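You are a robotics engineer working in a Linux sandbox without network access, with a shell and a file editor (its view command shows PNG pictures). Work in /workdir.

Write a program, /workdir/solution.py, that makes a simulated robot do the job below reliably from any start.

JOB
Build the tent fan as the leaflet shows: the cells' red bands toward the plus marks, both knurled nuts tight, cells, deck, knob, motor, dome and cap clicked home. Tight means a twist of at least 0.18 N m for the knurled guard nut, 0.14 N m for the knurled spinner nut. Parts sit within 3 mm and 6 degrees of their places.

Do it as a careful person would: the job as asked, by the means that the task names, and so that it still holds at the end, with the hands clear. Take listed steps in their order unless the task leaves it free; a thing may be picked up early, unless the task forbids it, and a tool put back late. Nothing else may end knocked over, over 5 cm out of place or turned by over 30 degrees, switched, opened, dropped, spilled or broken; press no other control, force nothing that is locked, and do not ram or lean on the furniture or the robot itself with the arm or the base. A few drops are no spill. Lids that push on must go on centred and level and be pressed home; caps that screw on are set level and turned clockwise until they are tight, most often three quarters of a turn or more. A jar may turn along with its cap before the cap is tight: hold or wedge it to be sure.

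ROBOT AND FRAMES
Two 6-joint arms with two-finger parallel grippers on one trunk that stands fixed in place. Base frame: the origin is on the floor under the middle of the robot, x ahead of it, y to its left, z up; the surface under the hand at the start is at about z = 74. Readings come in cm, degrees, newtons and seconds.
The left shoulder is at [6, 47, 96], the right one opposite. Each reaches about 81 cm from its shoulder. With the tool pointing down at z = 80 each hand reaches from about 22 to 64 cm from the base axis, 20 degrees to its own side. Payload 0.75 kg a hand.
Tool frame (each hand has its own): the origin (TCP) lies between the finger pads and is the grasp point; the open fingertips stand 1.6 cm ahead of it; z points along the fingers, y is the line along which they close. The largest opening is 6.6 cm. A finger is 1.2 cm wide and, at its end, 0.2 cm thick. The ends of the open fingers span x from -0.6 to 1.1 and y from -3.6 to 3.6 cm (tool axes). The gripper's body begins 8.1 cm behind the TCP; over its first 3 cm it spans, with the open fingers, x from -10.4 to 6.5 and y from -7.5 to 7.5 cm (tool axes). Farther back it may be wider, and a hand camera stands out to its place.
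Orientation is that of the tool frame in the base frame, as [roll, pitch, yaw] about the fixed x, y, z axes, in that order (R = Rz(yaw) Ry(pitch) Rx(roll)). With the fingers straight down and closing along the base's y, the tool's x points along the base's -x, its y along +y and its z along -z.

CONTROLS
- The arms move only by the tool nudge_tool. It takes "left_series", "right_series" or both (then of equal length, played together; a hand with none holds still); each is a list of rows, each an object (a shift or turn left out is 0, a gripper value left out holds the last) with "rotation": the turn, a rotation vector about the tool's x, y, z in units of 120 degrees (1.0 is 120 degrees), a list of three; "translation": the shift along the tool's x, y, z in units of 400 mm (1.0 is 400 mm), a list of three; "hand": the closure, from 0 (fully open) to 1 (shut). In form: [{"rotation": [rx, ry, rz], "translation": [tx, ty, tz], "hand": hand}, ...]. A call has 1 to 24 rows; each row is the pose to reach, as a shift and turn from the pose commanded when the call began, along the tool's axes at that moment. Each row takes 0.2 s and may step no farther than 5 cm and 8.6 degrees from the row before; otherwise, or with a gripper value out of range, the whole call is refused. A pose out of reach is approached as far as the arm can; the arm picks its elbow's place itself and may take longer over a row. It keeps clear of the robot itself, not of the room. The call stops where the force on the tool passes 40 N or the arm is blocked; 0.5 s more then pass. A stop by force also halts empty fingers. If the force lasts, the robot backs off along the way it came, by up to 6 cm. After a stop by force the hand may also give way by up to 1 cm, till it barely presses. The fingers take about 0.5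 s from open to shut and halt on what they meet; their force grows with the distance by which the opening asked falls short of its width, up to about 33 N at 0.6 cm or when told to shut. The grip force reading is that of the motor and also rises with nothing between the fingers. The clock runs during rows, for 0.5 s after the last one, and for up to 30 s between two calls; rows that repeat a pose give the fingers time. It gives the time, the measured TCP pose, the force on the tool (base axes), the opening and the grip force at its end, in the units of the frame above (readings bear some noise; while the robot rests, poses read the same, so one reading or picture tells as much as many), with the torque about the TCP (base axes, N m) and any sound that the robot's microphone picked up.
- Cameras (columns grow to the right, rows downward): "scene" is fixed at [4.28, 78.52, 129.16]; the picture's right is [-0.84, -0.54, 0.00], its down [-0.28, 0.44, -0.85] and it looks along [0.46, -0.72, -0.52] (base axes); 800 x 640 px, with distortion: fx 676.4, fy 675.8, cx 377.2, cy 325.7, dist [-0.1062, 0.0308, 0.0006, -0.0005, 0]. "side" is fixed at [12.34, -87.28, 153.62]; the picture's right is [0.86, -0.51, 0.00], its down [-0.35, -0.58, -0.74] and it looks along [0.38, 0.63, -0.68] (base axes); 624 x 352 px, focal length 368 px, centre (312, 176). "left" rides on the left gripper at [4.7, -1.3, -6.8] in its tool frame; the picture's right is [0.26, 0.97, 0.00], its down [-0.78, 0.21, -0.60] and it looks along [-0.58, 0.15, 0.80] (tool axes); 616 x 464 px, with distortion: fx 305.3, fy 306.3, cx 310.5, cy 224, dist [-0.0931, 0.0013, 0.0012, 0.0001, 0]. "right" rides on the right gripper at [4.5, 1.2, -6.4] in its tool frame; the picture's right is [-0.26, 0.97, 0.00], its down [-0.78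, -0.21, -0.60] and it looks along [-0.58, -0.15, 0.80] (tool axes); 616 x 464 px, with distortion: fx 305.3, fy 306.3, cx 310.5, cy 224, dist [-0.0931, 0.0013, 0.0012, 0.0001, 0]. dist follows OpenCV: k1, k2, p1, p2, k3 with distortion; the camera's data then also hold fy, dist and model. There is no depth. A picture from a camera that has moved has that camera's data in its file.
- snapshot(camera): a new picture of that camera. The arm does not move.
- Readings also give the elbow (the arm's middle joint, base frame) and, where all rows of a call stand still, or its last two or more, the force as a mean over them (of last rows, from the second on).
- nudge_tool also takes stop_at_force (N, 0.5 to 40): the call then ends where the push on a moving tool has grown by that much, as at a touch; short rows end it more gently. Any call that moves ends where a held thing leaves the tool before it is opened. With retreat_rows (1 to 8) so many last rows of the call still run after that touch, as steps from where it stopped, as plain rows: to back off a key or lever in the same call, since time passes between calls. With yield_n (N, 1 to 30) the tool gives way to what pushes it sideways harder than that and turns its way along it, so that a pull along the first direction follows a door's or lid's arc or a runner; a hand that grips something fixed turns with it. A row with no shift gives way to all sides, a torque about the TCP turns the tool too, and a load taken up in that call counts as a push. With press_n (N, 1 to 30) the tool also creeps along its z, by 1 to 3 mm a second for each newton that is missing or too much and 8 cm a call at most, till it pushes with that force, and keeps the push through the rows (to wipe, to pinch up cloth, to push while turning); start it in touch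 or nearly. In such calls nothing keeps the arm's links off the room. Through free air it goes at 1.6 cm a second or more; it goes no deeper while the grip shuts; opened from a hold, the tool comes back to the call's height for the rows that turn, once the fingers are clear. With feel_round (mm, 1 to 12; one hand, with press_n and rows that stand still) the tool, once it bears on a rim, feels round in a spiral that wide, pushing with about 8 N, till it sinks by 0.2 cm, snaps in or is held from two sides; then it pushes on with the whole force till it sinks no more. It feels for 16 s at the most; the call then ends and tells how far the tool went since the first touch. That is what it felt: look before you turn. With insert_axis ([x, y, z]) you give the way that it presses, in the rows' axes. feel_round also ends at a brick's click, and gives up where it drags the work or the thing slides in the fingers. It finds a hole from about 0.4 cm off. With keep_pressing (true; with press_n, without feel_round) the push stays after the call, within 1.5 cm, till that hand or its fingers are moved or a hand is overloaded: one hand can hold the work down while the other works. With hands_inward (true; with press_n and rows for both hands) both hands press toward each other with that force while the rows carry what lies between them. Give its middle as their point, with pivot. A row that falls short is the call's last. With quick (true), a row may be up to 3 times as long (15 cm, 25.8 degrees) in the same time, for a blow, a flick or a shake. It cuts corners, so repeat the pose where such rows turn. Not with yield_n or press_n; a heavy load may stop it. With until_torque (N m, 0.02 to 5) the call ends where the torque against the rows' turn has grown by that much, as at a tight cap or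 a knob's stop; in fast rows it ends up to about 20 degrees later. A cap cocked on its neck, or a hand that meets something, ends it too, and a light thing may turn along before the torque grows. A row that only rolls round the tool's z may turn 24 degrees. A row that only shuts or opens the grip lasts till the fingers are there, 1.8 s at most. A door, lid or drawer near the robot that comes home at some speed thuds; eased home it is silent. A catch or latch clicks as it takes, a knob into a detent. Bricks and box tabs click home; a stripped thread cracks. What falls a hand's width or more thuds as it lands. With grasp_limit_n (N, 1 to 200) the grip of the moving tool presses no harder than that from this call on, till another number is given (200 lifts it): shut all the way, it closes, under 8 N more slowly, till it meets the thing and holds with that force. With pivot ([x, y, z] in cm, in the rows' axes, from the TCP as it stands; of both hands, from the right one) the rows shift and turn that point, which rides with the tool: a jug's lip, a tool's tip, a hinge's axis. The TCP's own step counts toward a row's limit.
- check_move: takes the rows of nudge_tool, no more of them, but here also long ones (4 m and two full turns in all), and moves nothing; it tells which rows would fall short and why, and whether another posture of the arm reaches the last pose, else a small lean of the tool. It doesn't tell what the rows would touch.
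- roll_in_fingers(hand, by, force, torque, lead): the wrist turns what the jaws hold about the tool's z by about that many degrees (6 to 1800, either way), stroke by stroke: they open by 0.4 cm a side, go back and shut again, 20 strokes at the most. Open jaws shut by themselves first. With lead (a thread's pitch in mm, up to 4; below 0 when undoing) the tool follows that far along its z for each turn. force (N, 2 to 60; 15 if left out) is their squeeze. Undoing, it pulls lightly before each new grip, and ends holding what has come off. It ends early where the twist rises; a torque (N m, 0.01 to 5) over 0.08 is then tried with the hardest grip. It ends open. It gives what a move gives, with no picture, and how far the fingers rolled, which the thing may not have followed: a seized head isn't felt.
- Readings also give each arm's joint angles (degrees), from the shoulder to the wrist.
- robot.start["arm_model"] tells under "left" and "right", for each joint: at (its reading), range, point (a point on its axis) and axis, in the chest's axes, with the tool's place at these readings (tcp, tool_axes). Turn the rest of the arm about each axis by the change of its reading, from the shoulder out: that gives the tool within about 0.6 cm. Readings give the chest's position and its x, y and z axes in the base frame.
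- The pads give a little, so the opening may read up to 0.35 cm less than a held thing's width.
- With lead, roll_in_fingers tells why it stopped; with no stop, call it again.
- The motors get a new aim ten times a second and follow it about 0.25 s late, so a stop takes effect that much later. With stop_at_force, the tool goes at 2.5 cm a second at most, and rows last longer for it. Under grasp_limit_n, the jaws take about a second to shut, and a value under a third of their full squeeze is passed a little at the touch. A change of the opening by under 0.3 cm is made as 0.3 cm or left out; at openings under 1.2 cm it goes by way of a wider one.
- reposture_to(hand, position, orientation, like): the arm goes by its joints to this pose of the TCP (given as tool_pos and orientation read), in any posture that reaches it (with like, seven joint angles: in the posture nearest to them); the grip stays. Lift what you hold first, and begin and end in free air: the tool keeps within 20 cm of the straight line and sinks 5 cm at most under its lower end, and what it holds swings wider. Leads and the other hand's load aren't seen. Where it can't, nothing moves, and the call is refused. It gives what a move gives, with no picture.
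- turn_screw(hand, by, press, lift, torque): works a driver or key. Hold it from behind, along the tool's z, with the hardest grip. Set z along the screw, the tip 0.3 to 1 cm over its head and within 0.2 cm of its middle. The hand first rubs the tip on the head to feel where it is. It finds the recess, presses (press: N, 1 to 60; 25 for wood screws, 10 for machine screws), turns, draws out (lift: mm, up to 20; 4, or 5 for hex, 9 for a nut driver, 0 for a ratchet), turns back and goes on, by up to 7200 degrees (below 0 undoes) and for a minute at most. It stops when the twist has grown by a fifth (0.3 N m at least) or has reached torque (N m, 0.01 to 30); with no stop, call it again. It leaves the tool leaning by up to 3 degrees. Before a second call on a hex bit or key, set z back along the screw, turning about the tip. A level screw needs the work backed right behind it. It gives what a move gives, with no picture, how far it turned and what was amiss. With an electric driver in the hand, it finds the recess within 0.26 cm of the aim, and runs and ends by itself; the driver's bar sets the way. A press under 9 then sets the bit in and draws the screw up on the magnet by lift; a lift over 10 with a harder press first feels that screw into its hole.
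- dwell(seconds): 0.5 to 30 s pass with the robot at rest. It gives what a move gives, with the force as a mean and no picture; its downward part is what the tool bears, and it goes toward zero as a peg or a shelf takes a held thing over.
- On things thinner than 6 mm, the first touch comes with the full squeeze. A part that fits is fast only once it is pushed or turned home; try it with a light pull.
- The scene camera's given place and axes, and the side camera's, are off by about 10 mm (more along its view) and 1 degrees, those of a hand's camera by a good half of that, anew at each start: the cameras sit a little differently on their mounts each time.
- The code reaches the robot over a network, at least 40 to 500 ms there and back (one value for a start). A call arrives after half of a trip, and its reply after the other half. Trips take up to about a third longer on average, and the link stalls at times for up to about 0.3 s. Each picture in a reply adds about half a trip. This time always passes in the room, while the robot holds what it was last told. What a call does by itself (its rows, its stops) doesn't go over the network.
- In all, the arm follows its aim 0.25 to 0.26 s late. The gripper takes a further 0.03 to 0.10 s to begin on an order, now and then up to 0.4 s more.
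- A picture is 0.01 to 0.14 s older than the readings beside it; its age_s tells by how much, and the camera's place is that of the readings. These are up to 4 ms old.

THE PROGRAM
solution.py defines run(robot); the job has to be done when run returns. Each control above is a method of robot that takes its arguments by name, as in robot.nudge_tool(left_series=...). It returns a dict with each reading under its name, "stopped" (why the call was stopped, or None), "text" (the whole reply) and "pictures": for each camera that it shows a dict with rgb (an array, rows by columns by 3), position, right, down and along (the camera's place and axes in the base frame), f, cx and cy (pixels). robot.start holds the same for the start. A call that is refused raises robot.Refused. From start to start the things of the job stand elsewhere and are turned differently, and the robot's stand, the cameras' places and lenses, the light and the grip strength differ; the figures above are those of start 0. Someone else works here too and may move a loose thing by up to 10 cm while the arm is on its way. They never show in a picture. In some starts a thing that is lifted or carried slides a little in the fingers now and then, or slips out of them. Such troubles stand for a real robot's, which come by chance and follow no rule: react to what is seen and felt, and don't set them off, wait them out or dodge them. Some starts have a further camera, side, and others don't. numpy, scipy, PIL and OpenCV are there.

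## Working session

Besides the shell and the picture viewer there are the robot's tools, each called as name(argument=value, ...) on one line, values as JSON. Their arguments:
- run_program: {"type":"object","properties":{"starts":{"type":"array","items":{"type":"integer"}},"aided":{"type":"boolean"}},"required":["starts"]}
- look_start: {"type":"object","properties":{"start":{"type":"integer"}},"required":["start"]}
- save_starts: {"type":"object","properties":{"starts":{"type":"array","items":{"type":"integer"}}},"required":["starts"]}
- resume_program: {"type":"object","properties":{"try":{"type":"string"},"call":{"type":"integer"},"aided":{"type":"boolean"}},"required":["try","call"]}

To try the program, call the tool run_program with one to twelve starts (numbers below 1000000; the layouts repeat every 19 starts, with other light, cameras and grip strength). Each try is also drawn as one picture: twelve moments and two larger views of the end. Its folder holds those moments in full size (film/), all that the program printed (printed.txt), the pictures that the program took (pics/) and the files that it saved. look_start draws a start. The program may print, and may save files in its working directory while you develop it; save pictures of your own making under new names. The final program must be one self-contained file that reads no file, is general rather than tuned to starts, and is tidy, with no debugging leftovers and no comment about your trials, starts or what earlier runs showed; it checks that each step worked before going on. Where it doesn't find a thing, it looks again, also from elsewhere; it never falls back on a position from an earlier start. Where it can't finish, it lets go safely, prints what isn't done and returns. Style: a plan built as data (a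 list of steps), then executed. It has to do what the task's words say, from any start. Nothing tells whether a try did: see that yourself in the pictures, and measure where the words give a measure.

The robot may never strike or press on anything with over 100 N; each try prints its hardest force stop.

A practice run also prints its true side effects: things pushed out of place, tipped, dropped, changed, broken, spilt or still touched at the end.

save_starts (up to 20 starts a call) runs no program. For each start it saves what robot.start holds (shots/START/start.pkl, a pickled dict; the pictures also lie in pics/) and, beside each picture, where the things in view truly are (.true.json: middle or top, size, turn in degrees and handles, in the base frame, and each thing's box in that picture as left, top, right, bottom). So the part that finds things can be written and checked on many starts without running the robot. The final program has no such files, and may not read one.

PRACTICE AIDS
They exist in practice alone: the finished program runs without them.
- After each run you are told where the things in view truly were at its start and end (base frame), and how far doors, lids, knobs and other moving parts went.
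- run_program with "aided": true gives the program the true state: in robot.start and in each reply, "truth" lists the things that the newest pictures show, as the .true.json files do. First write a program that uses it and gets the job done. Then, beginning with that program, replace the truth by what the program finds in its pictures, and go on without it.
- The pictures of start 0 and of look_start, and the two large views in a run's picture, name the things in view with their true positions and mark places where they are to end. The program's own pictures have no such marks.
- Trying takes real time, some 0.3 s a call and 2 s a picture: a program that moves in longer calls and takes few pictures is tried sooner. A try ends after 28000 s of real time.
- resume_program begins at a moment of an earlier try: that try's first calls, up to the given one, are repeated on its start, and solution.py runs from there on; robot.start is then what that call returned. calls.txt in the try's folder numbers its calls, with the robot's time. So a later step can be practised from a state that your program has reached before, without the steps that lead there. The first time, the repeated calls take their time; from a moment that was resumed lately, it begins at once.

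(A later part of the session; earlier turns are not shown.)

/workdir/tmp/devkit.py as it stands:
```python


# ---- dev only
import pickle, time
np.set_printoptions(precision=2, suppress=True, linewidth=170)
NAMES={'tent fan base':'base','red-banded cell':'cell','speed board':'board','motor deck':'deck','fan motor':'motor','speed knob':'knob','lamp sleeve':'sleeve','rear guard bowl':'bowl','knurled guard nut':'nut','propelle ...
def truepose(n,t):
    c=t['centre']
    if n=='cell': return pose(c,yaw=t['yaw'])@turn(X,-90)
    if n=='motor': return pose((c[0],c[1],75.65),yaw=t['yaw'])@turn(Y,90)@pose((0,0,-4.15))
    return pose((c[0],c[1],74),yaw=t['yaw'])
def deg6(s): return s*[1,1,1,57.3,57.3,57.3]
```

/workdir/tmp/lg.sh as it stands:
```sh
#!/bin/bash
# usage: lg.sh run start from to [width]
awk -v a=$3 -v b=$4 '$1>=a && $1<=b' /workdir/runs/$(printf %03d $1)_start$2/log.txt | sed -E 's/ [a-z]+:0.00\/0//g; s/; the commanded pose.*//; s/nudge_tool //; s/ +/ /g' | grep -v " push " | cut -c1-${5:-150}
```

run_program(starts=[2012,2031,2050,125,120,128])

```text
start 2012: the program ran to its end; ended at 1552 s after 1133 calls; force stops 0; side effects: none; picture: runs/061_start2012/film.png
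truly, at the start (base frame, cm): tent fan base middle [46.0, -15.9, 75.5], turned -94.0 degrees; speed board middle [29.7, -21.0, 75.6], turned -173.0 degrees; lamp sleeve middle [39.3, 4.2, 75.4], turned 102.0 degrees; rear guard bowl middle [58.1, 21.3, 75.9], turned -175.0 degrees; propeller middle [52.3, -37.5, 75.2], turned -157.0 degrees; red-banded cell middle [28.9, 8.2, 74.9], turned -18.0 degrees; red-banded cell middle [30.7, -6.1, 74.9], turned 70.0 degrees; red-banded cell middle [34.3, 16.0, 74.9], turned 124.0 degrees; red-banded cell middle [32.0, 34.0, 74.9], turned 85.0 degrees; motor deck middle [53.0, 2.8, 74.9], turned 115.0 degrees; speed knob middle [37.6, -6.1, 74.7], turned 175.0 degrees; fan motor middle [50.0, 39.7, 75.6], turned -36.0 degrees; knurled guard nut middle [38.3, -35.3, 74.6], turned 93.0 degrees; knurled spinner nut middle [27.6, -37.5, 74.8], turned 4.0 degrees; domed guard middle [63.8, -60.1, 76.1], turned -118.0 degrees; hub cap middle [48.5, -50.7, 74.7], turned 105.0 degrees
truly, at the end (base frame, cm): tent fan base middle [39.8, -67.1, 75.5], turned 163.0 degrees; lamp sleeve middle [39.8, -67.1, 78.8], turned -1.0 degrees; rear guard bowl middle [39.9, -67.1, 82.3], turned 89.0 degrees; propeller middle [39.8, -67.3, 83.5], turned 157.0 degrees; red-banded cell middle [35.3, -67.7, 75.5], turned 163.0 degrees; red-banded cell middle [43.3, -70.2, 75.5], turned 163.0 degrees; red-banded cell middle [40.6, -69.3, 75.5], turned 163.0 degrees; red-banded cell middle [38.0, -68.5, 75.5], turned 163.0 degrees; motor deck middle [39.8, -67.1, 77.5], turned 163.0 degrees; speed knob middle [37.1, -61.8, 78.2], turned 103.0 degrees; knurled guard nut middle [39.8, -67.1, 81.3], turned 41.0 degrees; knurled spinner nut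 middle [39.8, -67.1, 85.5], turned -51.0 degrees; domed guard middle [39.9, -67.1, 85.8], turned -139.0 degrees; hub cap middle [39.9, -67.1, 88.0], turned 79.0 degrees
The fan is built.

start 2031: the program ran to its end; ended at 1629 s after 1176 calls; force stops 0; side effects: none; picture: runs/061_start2031/film.png
truly, at the start (base frame, cm): tent fan base middle [46.0, -15.9, 75.5], turned -94.0 degrees; speed board middle [29.7, -21.0, 75.6], turned -173.0 degrees; lamp sleeve middle [39.3, 4.3, 75.4], turned 102.0 degrees; rear guard bowl middle [58.1, 21.3, 75.9], turned -175.0 degrees; propeller middle [52.3, -37.5, 75.2], turned -157.0 degrees; red-banded cell middle [28.8, 8.2, 74.9], turned -18.0 degrees; red-banded cell middle [30.7, -6.1, 74.9], turned 70.0 degrees; red-banded cell middle [34.3, 16.0, 74.9], turned 124.0 degrees; red-banded cell middle [32.0, 34.0, 74.9], turned 85.0 degrees; motor deck middle [53.0, 2.8, 74.9], turned 115.0 degrees; speed knob middle [37.6, -6.1, 74.7], turned 175.0 degrees; fan motor middle [50.0, 39.7, 75.6], turned -36.0 degrees; knurled guard nut middle [38.4, -35.3, 74.6], turned 93.0 degrees; knurled spinner nut middle [27.6, -37.5, 74.8], turned 4.0 degrees; domed guard middle [63.9, -60.1, 76.1], turned -118.0 degrees; hub cap middle [48.5, -50.7, 74.7], turned 105.0 degrees
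truly, at the end (base frame, cm): tent fan base middle [38.1, -67.3, 75.5], turned 161.0 degrees; speed board middle [38.4, -62.9, 76.8], turned 162.0 degrees; lamp sleeve middle [38.1, -67.4, 78.8], turned -2.0 degrees; rear guard bowl middle [38.1, -67.4, 82.3], turned 109.0 degrees; propeller middle [38.0, -67.5, 83.5], turned 159.0 degrees; red-banded cell middle [33.5, -67.7, 75.5], turned 161.0 degrees; red-banded cell middle [41.4, -70.5, 75.5], turned 161.0 degrees; red-banded cell middle [38.8, -69.6, 75.5], turned 161.0 degrees; red-banded cell middle [36.1, -68.7, 75.6], turned 162.0 degrees; motor deck middle [38.1, -67.3, 77.5], turned 161.0 degrees; speed knob middle [35.5, -62.0, 78.2], turned 90.0 degrees; fan motor middle [38.1, -67.3, 81.5], turned -17.0 degrees; knurled guard nut middle [38.1, -67.3, 81.3], turned 47.0 degrees; knurled spinner nut middle [38.1, -67.3, 85.5], turned -66.0 degrees; domed guard middle [38.1, -67.4, 85.8], turned -149.0 degrees; hub cap middle [38.1, -67.4, 88.0], turned 73.0 degrees
fit the deck: the right arm was stopped: stopped in row 13 (right hand): the held thing left the tool; the commanded pose is now the measured one
fit the guard bowl: the left arm was stopped: stopped in row 8 (left hand): the held thing left the tool; the commanded pose is now the measured one
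The fan is built.

start 2050: the program ran to its end; ended at 1842 s after 1216 calls; force stops 0; side effects: none; picture: runs/061_start2050/film.png
truly, at the start (base frame, cm): tent fan base middle [46.0, -15.9, 75.5], turned -94.0 degrees; speed board middle [29.7, -21.0, 75.6], turned -173.0 degrees; lamp sleeve middle [39.3, 4.2, 75.4], turned 102.0 degrees; rear guard bowl middle [58.1, 21.3, 75.9], turned -175.0 degrees; propeller middle [52.3, -37.5, 75.2], turned -157.0 degrees; red-banded cell middle [28.9, 8.2, 74.9], turned -18.0 degrees; red-banded cell middle [30.7, -6.1, 74.9], turned 70.0 degrees; red-banded cell middle [34.3, 16.0, 74.9], turned 124.0 degrees; red-banded cell middle [32.0, 34.0, 74.9], turned 85.0 degrees; motor deck middle [53.0, 2.8, 74.9], turned 115.0 degrees; speed knob middle [37.6, -6.1, 74.7], turned 175.0 degrees; fan motor middle [50.0, 39.7, 75.6], turned -36.0 degrees; knurled guard nut middle [38.3, -35.3, 74.6], turned 93.0 degrees; knurled spinner nut middle [27.6, -37.5, 74.8], turned 4.0 degrees; domed guard middle [63.8, -60.1, 76.1], turned -118.0 degrees; hub cap middle [48.5, -50.7, 74.7], turned 105.0 degrees
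truly, at the end (base frame, cm): tent fan base middle [40.7, -67.9, 75.5], turned 163.0 degrees; speed board middle [40.9, -63.5, 76.8], turned 164.0 degrees; lamp sleeve middle [40.8, -67.9, 78.8], turned 1.0 degrees; rear guard bowl middle [40.7, -67.8, 82.3], turned 24.0 degrees; propeller middle [40.9, -68.1, 83.5], turned -122.0 degrees; red-banded cell middle [36.1, -68.5, 75.5], turned 163.0 degrees; red-banded cell middle [44.2, -71.0, 75.5], turned 163.0 degrees; red-banded cell middle [41.5, -70.1, 75.5], turned 163.0 degrees; red-banded cell middle [38.8, -69.3, 75.5], turned 163.0 degrees; motor deck middle [40.7, -67.9, 77.5], turned 163.0 degrees; fan motor middle [40.7, -67.9, 81.5], turned -19.0 degrees; knurled guard nut middle [40.7, -67.9, 81.3], turned 36.0 degrees; knurled spinner nut middle [40.7, -67.9, 85.5], turned -66.0 degrees; domed guard middle [40.7, -67.8, 85.8], turned -129.0 degrees; hub cap middle [40.7, -67.8, 88.0], turned 78.0 degrees
bring the base there: the right arm was stopped: stopped in row 10 (right hand): the held thing left the tool; the commanded pose is now the measured one
bring the base there: the base is not where it was
The fan is built.

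start 125: the program ran to its end; ended at 1612 s after 1162 calls; force stops 0; side effects: none; picture: runs/061_start125/film.png
truly, at the start (base frame, cm): tent fan base middle [52.1, 4.3, 75.5], turned 2.0 degrees; speed board middle [37.7, 3.7, 75.6], turned -25.0 degrees; lamp sleeve middle [30.4, 32.9, 75.4], turned 61.0 degrees; rear guard bowl middle [45.0, 44.2, 75.9], turned -5.0 degrees; propeller middle [41.1, -12.7, 75.2], turned -4.0 degrees; red-banded cell middle [32.1, 12.4, 74.9], turned 100.0 degrees; red-banded cell middle [30.6, 47.4, 74.9], turned -168.0 degrees; red-banded cell middle [34.5, 19.2, 74.9], turned -97.0 degrees; red-banded cell middle [37.7, -23.7, 74.9], turned -67.0 degrees; motor deck middle [46.9, 21.0, 74.9], turned -89.0 degrees; speed knob middle [27.8, -10.7, 74.7], turned 107.0 degrees; fan motor middle [59.3, 34.2, 75.6], turned 92.0 degrees; knurled guard nut middle [27.0, -1.7, 74.6], turned 7.0 degrees; knurled spinner nut middle [38.9, -33.1, 74.8], turned 22.0 degrees; domed guard middle [56.4, -35.3, 76.1], turned -86.0 degrees; hub cap middle [26.9, -33.4, 74.7], turned 19.0 degrees
truly, at the end (base frame, cm): tent fan base middle [45.9, 39.2, 75.5], turned 59.0 degrees; speed board middle [50.2, 38.0, 76.8], turned 60.0 degrees; lamp sleeve middle [46.0, 39.2, 78.8], turned 72.0 degrees; rear guard bowl middle [46.0, 39.2, 82.3], turned 33.0 degrees; propeller middle [45.8, 39.3, 83.5], turned 66.0 degrees; red-banded cell middle [43.5, 39.0, 75.5], turned 59.0 degrees; red-banded cell middle [42.1, 36.6, 75.5], turned 59.0 degrees; red-banded cell middle [46.4, 43.8, 75.5], turned 58.0 degrees; red-banded cell middle [45.0, 41.4, 75.5], turned 58.0 degrees; motor deck middle [45.9, 39.2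, 77.5], turned 59.0 degrees; speed knob middle [51.7, 40.6, 78.2], turned 171.0 degrees; knurled guard nut middle [45.9, 39.2, 81.3], turned 39.0 degrees; knurled spinner nut middle [45.9, 39.2, 85.5], turned 102.0 degrees; domed guard middle [46.0, 39.2, 85.8], turned 10.0 degrees; hub cap middle [46.0, 39.2, 88.0], turned 86.0 degrees
The fan is built.

start 120: the program ran to its end; ended at 1868 s after 1134 calls; force stops 0; side effects: none; picture: runs/061_start120/film.png
truly, at the start (base frame, cm): tent fan base middle [50.8, -4.3, 75.5], turned -176.0 degrees; speed board middle [35.4, -20.1, 75.6], turned -80.0 degrees; lamp sleeve middle [35.4, 47.8, 75.4], turned 108.0 degrees; rear guard bowl middle [55.8, 40.3, 75.9], turned -147.0 degrees; propeller middle [50.4, -19.5, 75.2], turned 179.0 degrees; red-banded cell middle [40.4, 5.3, 74.9], turned 176.0 degrees; red-banded cell middle [36.8, 35.3, 74.9], turned -18.0 degrees; red-banded cell middle [39.1, -3.7, 74.9], turned -30.0 degrees; red-banded cell middle [35.0, 11.5, 74.9], turned -153.0 degrees; motor deck middle [52.2, 16.7, 74.9], turned 150.0 degrees; speed knob middle [37.0, -36.5, 74.7], turned -23.0 degrees; fan motor middle [36.7, 24.7, 75.6], turned 142.0 degrees; knurled guard nut middle [26.6, -45.4, 74.6], turned -90.0 degrees; knurled spinner nut middle [48.9, -29.8, 74.8], turned -158.0 degrees; domed guard middle [60.8, -48.9, 76.1], turned 50.0 degrees; hub cap middle [36.7, -45.2, 74.7], turned 107.0 degrees
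truly, at the end (base frame, cm): tent fan base middle [42.0, -56.3, 75.5], turned 71.0 degrees; speed board middle [46.5, -56.6, 76.8], turned 69.0 degrees; lamp sleeve middle [42.1, -56.3, 78.8], turned -36.0 degrees; rear guard bowl middle [42.0, -56.3, 82.3], turned 68.0 degrees; propeller middle [41.9, -56.4, 83.5], turned 132.0 degrees; red-banded cell middle [41.6, -51.8, 75.5], turned 71.0 degrees; red-banded cell middle [40.7, -54.4, 75.5], turned 71.0 degrees; red-banded cell middle [38.9, -59.7, 75.5], turned 71.0 degrees; red-banded cell middle [39.8, -57.0, 75.5], turned 71.0 degrees; motor deck middle [42.0, -56.3, 77.5], turned 71.0 degrees; speed knob middle [47.6, -53.7, 78.2], turned -105.0 degrees; fan motor middle [42.0, -56.3, 81.5], turned 68.0 degrees; knurled guard nut middle [42.0, -56.3, 81.3], turned -119.0 degrees; knurled spinner nut middle [42.0, -56.3, 85.5], turned 160.0 degrees; domed guard middle [42.0, -56.3, 85.8], turned 35.0 degrees; hub cap middle [42.0, -56.3, 88.0], turned -25.0 degrees
fit the motor: the right arm was stopped: stopped in row 13 (right hand): the held thing left the tool; the commanded pose is now the measured one
The fan is built.

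start 128: the program ran to its end; ended at 1832 s after 1122 calls; force stops 0; side effects: none; picture: runs/061_start128/film.png
truly, at the start (base frame, cm): tent fan base middle [48.2, 6.4, 75.5], turned -62.0 degrees; speed board middle [36.0, -15.5, 75.6], turned -141.0 degrees; lamp sleeve middle [41.6, 38.3, 75.4], turned 11.0 degrees; rear guard bowl middle [60.7, 46.7, 75.9], turned 102.0 degrees; propeller middle [49.0, -11.5, 75.2], turned -9.0 degrees; red-banded cell middle [31.0, 45.1, 74.9], turned -20.0 degrees; red-banded cell middle [34.5, 34.4, 74.9], turned -177.0 degrees; red-banded cell middle [29.5, -4.6, 74.9], turned -175.0 degrees; red-banded cell middle [28.6, 15.7, 74.9], turned 153.0 degrees; motor deck middle [47.5, 25.0, 74.9], turned -7.0 degrees; speed knob middle [35.7, -6.5, 74.7], turned 42.0 degrees; fan motor middle [40.5, 49.6, 75.6], turned -101.0 degrees; knurled guard nut middle [30.1, 7.8, 74.6], turned -32.0 degrees; knurled spinner nut middle [27.1, -11.6, 74.8], turned -43.0 degrees; domed guard middle [45.8, -39.3, 76.1], turned -107.0 degrees; hub cap middle [32.0, -27.0, 74.7], turned 80.0 degrees
truly, at the end (base frame, cm): tent fan base middle [45.9, 57.1, 75.5], turned -2.0 degrees; speed board middle [46.9, 52.8, 76.8], turned -1.0 degrees; lamp sleeve middle [45.9, 57.1, 78.8], turned 39.0 degrees; rear guard bowl middle [45.9, 57.1, 82.3], turned 126.0 degrees; propeller middle [45.7, 57.3, 83.5], turned 69.0 degrees; red-banded cell middle [41.8, 59.2, 75.5], turned -3.0 degrees; red-banded cell middle [50.2, 58.9, 75.5], turned -2.0 degrees; red-banded cell middle [47.4, 59.0, 75.5], turned -3.0 degrees; red-banded cell middle [44.6, 59.1, 75.5], turned -3.0 degrees; motor deck middle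 [45.9, 57.1, 77.5], turned -3.0 degrees; speed knob middle [49.9, 52.8, 78.2], turned 147.0 degrees; fan motor middle [45.9, 57.1, 81.5], turned 89.0 degrees; knurled guard nut middle [45.9, 57.1, 81.3], turned 43.0 degrees; knurled spinner nut middle [45.9, 57.1, 85.5], turned 44.0 degrees; domed guard middle [45.9, 57.1, 85.8], turned 15.0 degrees; hub cap middle [45.9, 57.1, 88.0], turned 172.0 degrees
bring the base there: the left arm was stopped: stopped in row 15 (left hand): the held thing left the tool; the commanded pose is now the measured one
tighten the spinner nut: the left arm was stopped: stopped in row 3 (left hand): the held thing left the tool; the commanded pose is now the measured one
The fan is built.
```

```bash
cd /workdir; grep -c SHORT runs/061_*/log.txt; grep -h SHORT runs/061_*/log.txt | cut -c1-220 | head -20; grep -n "TROUBLE" runs/061_start128/log.txt | cut -c1-150; n=$(grep "TROUBLE tighten" runs/061_start128/log.txt | awk '{print $1}'); tmp/lg.sh 61 128 $((n-45)) $((n+60)) 150
```

```text
runs/061_start120/log.txt:0
runs/061_start125/log.txt:0
runs/061_start128/log.txt:0
runs/061_start2012/log.txt:0
runs/061_start2031/log.txt:0
runs/061_start2050/log.txt:0
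31:  50 TROUBLE bring the base there the left arm was stopped: stopped in row 15 (left hand): the held thing left the tool; the commanded pose is now 
561: 943 TROUBLE tighten the spinner nut the left arm was stopped: stopped in row 3 (left hand): the held thing left the tool; the commanded pose is n
 899 roll 300 q6 -151 T -0.01 F 4.9 w 2.44 
 902 roll -300 q6 149 T -0.01 F -0.1 w 3.64 
 903 see l fin:0.64/260 bowl:0.90/248 prop:0.23/28 spin:0.64/105 
 905 see l fin:0.66/266 bowl:0.91/290 prop:0.50/21 spin:0.73/82 
 907 see l fin:0.71/266 bowl:0.90/276 prop:0.36/25 spin:0.71/94 
 910 come_over [-0.05 -0.05 -0.09] q6 148
 911 shut 12 w 2.5
 913 roll 300 q6 -151 T 0.03 F 1.8 w 2.48 
 916 roll -300 q6 148 T 0.06 F -0.1 w 3.67 
 917 see l fin:0.66/265 bowl:0.90/246 prop:0.43/30 spin:0.65/113 
 919 see l fin:0.65/267 bowl:0.91/290 prop:0.52/20 spin:0.72/84 
 921 see l fin:0.68/266 bowl:0.90/271 prop:0.27/25 spin:0.67/93 
 924 come_over [ 0.06 0.03 -0. ] q6 149
 925 shut 12 w 2.53
 927 roll 300 q6 -151 T 0.01 F 1.4 w 2.53 
 930 roll -300 q6 149 T 0.0 F -1.3 w 3.64 
 931 see l fin:0.66/266 bowl:0.90/251 prop:0.32/28 spin:0.62/103 
 933 see l fin:0.68/266 bowl:0.91/294 prop:0.54/22 spin:0.72/82 
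 935 see l fin:0.70/265 bowl:0.90/269 prop:0.38/25 spin:0.68/94 
 938 come_over [ 0.06 0.05 -0.08] q6 148
 939 shut 12 w 2.5
 941 ## stopped in row 11 (left hand): the held thing left the tool
 941 roll 300 q6 -12 T 0.0 F 3.9 w 1.47 stopped in row 11 (left hand): the held thing left the tool
 943 ## stopped in row 3 (left hand): the held thing left the tool
 943 TROUBLE tighten the spinner nut the left arm was stopped: stopped in row 3 (left hand): the held thing left the tool
 943 recover 
 947 find base
 950 see l fin:0.80/262 bowl:0.89/489 spin:0.81/46 
 951 see l fin:0.80/262 bowl:0.90/480 spin:0.77/47 
 956 see l fin:0.64/265 bowl:0.90/294 prop:0.57/19 spin:0.69/83 
 958 see l fin:0.69/267 bowl:0.90/270 prop:0.34/25 spin:0.69/94 
 961 come_over [-0.03 0.04 -0.01] q6 149
 962 shut 12 w 2.53
 964 ## stopped in row 3 (left hand): the torque grew by the amount asked
 964 roll 300 q6 121 T -0.05 F 0.1 w 2.53 stopped in row 3 (left hand): the torque grew by the amount asked
 969 see l fin:0.71/266 bowl:0.90/296 prop:0.58/15 spin:0.81/86 
 971 see l fin:0.61/265 bowl:0.90/262 spin:0.78/100 
 974 come_over [ 0.07 0.06 -0.12] q6 19
 976 roll 2 q6 16 T -0.01 F -1.3 w 3.64 
 977 roll 2 q6 14 T -0.06 F -1.0 w 3.64 
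 978 roll 2 q6 12 T -0.04 F -1.3 w 3.64 
 979 shut 200 w 2.48
 984 ## heard: snap
 986 roll 4 q6 9 T 0.22 F 11.7 w 2.48 
 989 settle spinner [0.02 0.03 0.1 ] tilt 0.5
 990 ===== 19 fit the dome 1742 s
 990 find dome
 994 see r fin:0.92/304 dome:0.90/366 
 994 pick dome right at [ 46.13 -38.83 76.1 ] tilt 0 q [ 11. 27. 108. 2. 43. -5.]
 997 see r fin:0.89/325 
 999 see r fin:0.90/314 
1001 see r fin:0.88/317 
1003 land short 0.09 F 2.3
```

View /workdir/runs/061_start2012/film.png

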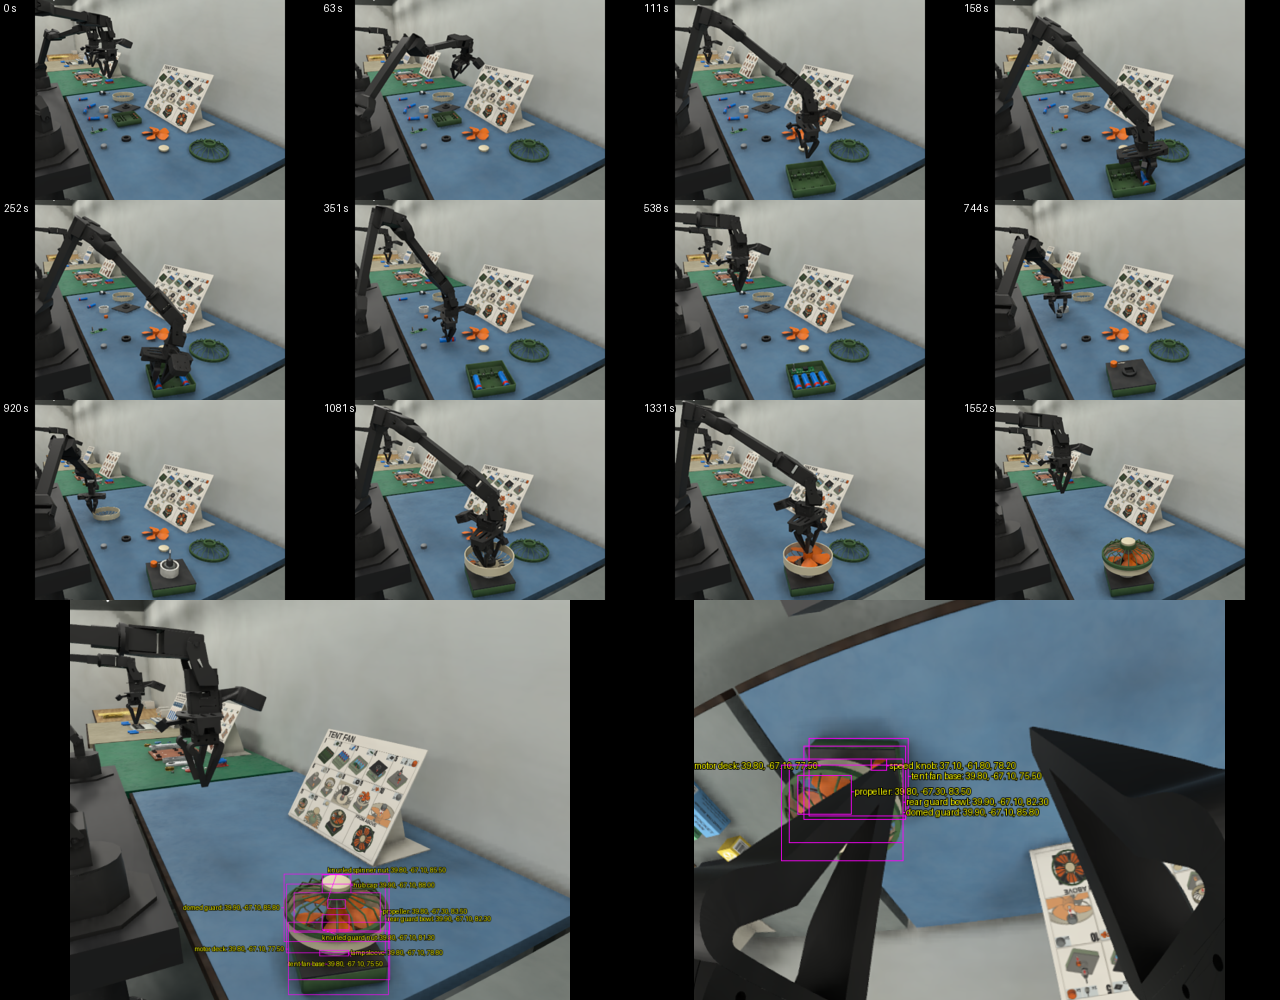

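```bash
cd /workdir; ./py build.py final; cp solution.py tmp/solution_062.py; rm -rf tmp/src_062; cp -r src tmp/src_062; wc -l solution.py; grep -n -E "open\(|truth|pickle|imwrite|print\(|import " solution.py; diff tmp/solution_058.py solution.py
```

```text
2197 solution.py
1:import math
2:import re
3:from collections import Counter, namedtuple
4:from functools import cached_property
5:from itertools import product
7:import cv2
8:import numpy as np
9:from scipy.linalg import block_diag
10:from scipy.ndimage import maximum_filter1d
11:from scipy.spatial import cKDTree
12:from scipy.spatial.transform import Rotation
934:    def in_the_open(self, pattern, frame):
963:        return [(frame, score) for frame, score in found if self.in_the_open(pattern, frame)]
1589:def footprint(part):
1600:    return [other for other in bench.loose() if other is not part and distances(place, other) < footprint(part)]
1605:    radius, room = footprint(part), np.array([bench.table.room(spot) for spot in SPOTS])
1636:    return cost + np.maximum(21 - from_site, 0) / 3 + np.where(from_site < SITE_RADIUS + footprint(part), 99, 0)
1643:        crowded[norm((SPOTS - place)[:, :2], axis=1) < radius + footprint(part) - 1] = math.inf
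1716:        claim = carry(frame, part.shape.middle), footprint(part)
1719:        claim = part.middle(), footprint(part) + 3
2173:        print(f"{name}: {trouble}")
2193:    print("Not done: " + "; ".join(step.name for step in undone) if undone else "The fan is built.")
750a751
>         self.was_held_back = False
781,782c782,784
<             self.aim = chunk[-1]
<             if reply["stopped"] or np.abs(self.aim - self.q).max() > 12:
---
>             held_back = "would meet the robot's body" in reply["text"]
>             self.aim, self.was_held_back = chunk[-1], self.was_held_back or held_back
>             if reply["stopped"] or held_back or np.abs(self.aim - self.q).max() > 12:
858c860,861
<         self.command([self.aim_for(self.local, force)] * 2)
---
>         aim = self.aim_for(self.local, force)
>         self.command(between(self.side, self.aim, aim, 4.5) + [aim])
1201a1205,1207
> # The robot's own platform, and the balls round the hand (middle, radius) that it keeps out of there.
> PLATFORM = np.array([(-60, -99, 0), (17, 99, 82.6)])
> HAND_BALLS = np.array([(0, 0, 0, 3.5), (0, 0, -7.2, 5), (-2.8, 0, -12.5, 6.5), (0.5, -5.3, -8.8, 3), (0.5, 5.3, -8.8, 3)])
1223a1230,1235
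> def platform_room(hand, tool):
>     """The hand's distance from the platform, less a margin that is wider once the arm has been held back there."""
>     room = box_distance(carry(tool, HAND_BALLS[:, :3]), *PLATFORM) - HAND_BALLS[:, 3]
>     return room.min() - (3 if hand.was_held_back else 1)
> 
> 
1243,1244c1255,1256
<     """The least distance of a hand and its load from these points and from the table."""
<     least = min(hand_room(tool, hand.width, points), carry(tool, TIPS)[2] - TABLE)
---
>     """The least distance of a hand and its load from these points, the table and the platform."""
>     least = min(hand_room(tool, hand.width, points), carry(tool, TIPS)[2] - TABLE, platform_room(hand, tool))
1326c1338
<     """How awkward a pose is for the arm."""
---
>     """How awkward a pose, and backing off from it, is for the arm."""
1328c1340,1341
<     if not reachable(q, 2):
---
>     room = min(platform_room(hand, tool @ pose(-back * Z)) for back in (0, 3, 6)) if reachable(q, 2) else -1
>     if room < 0:
1331c1344
<     return stretch + max(30 - q[4], 0) / 10 + (q[3] / 70) ** 2 + (q[5] / 120) ** 2
---
>     return stretch + max(30 - q[4], 0) / 10 + (q[3] / 70) ** 2 + (q[5] / 120) ** 2 + 1.5 * max(2 - room, 0)
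```

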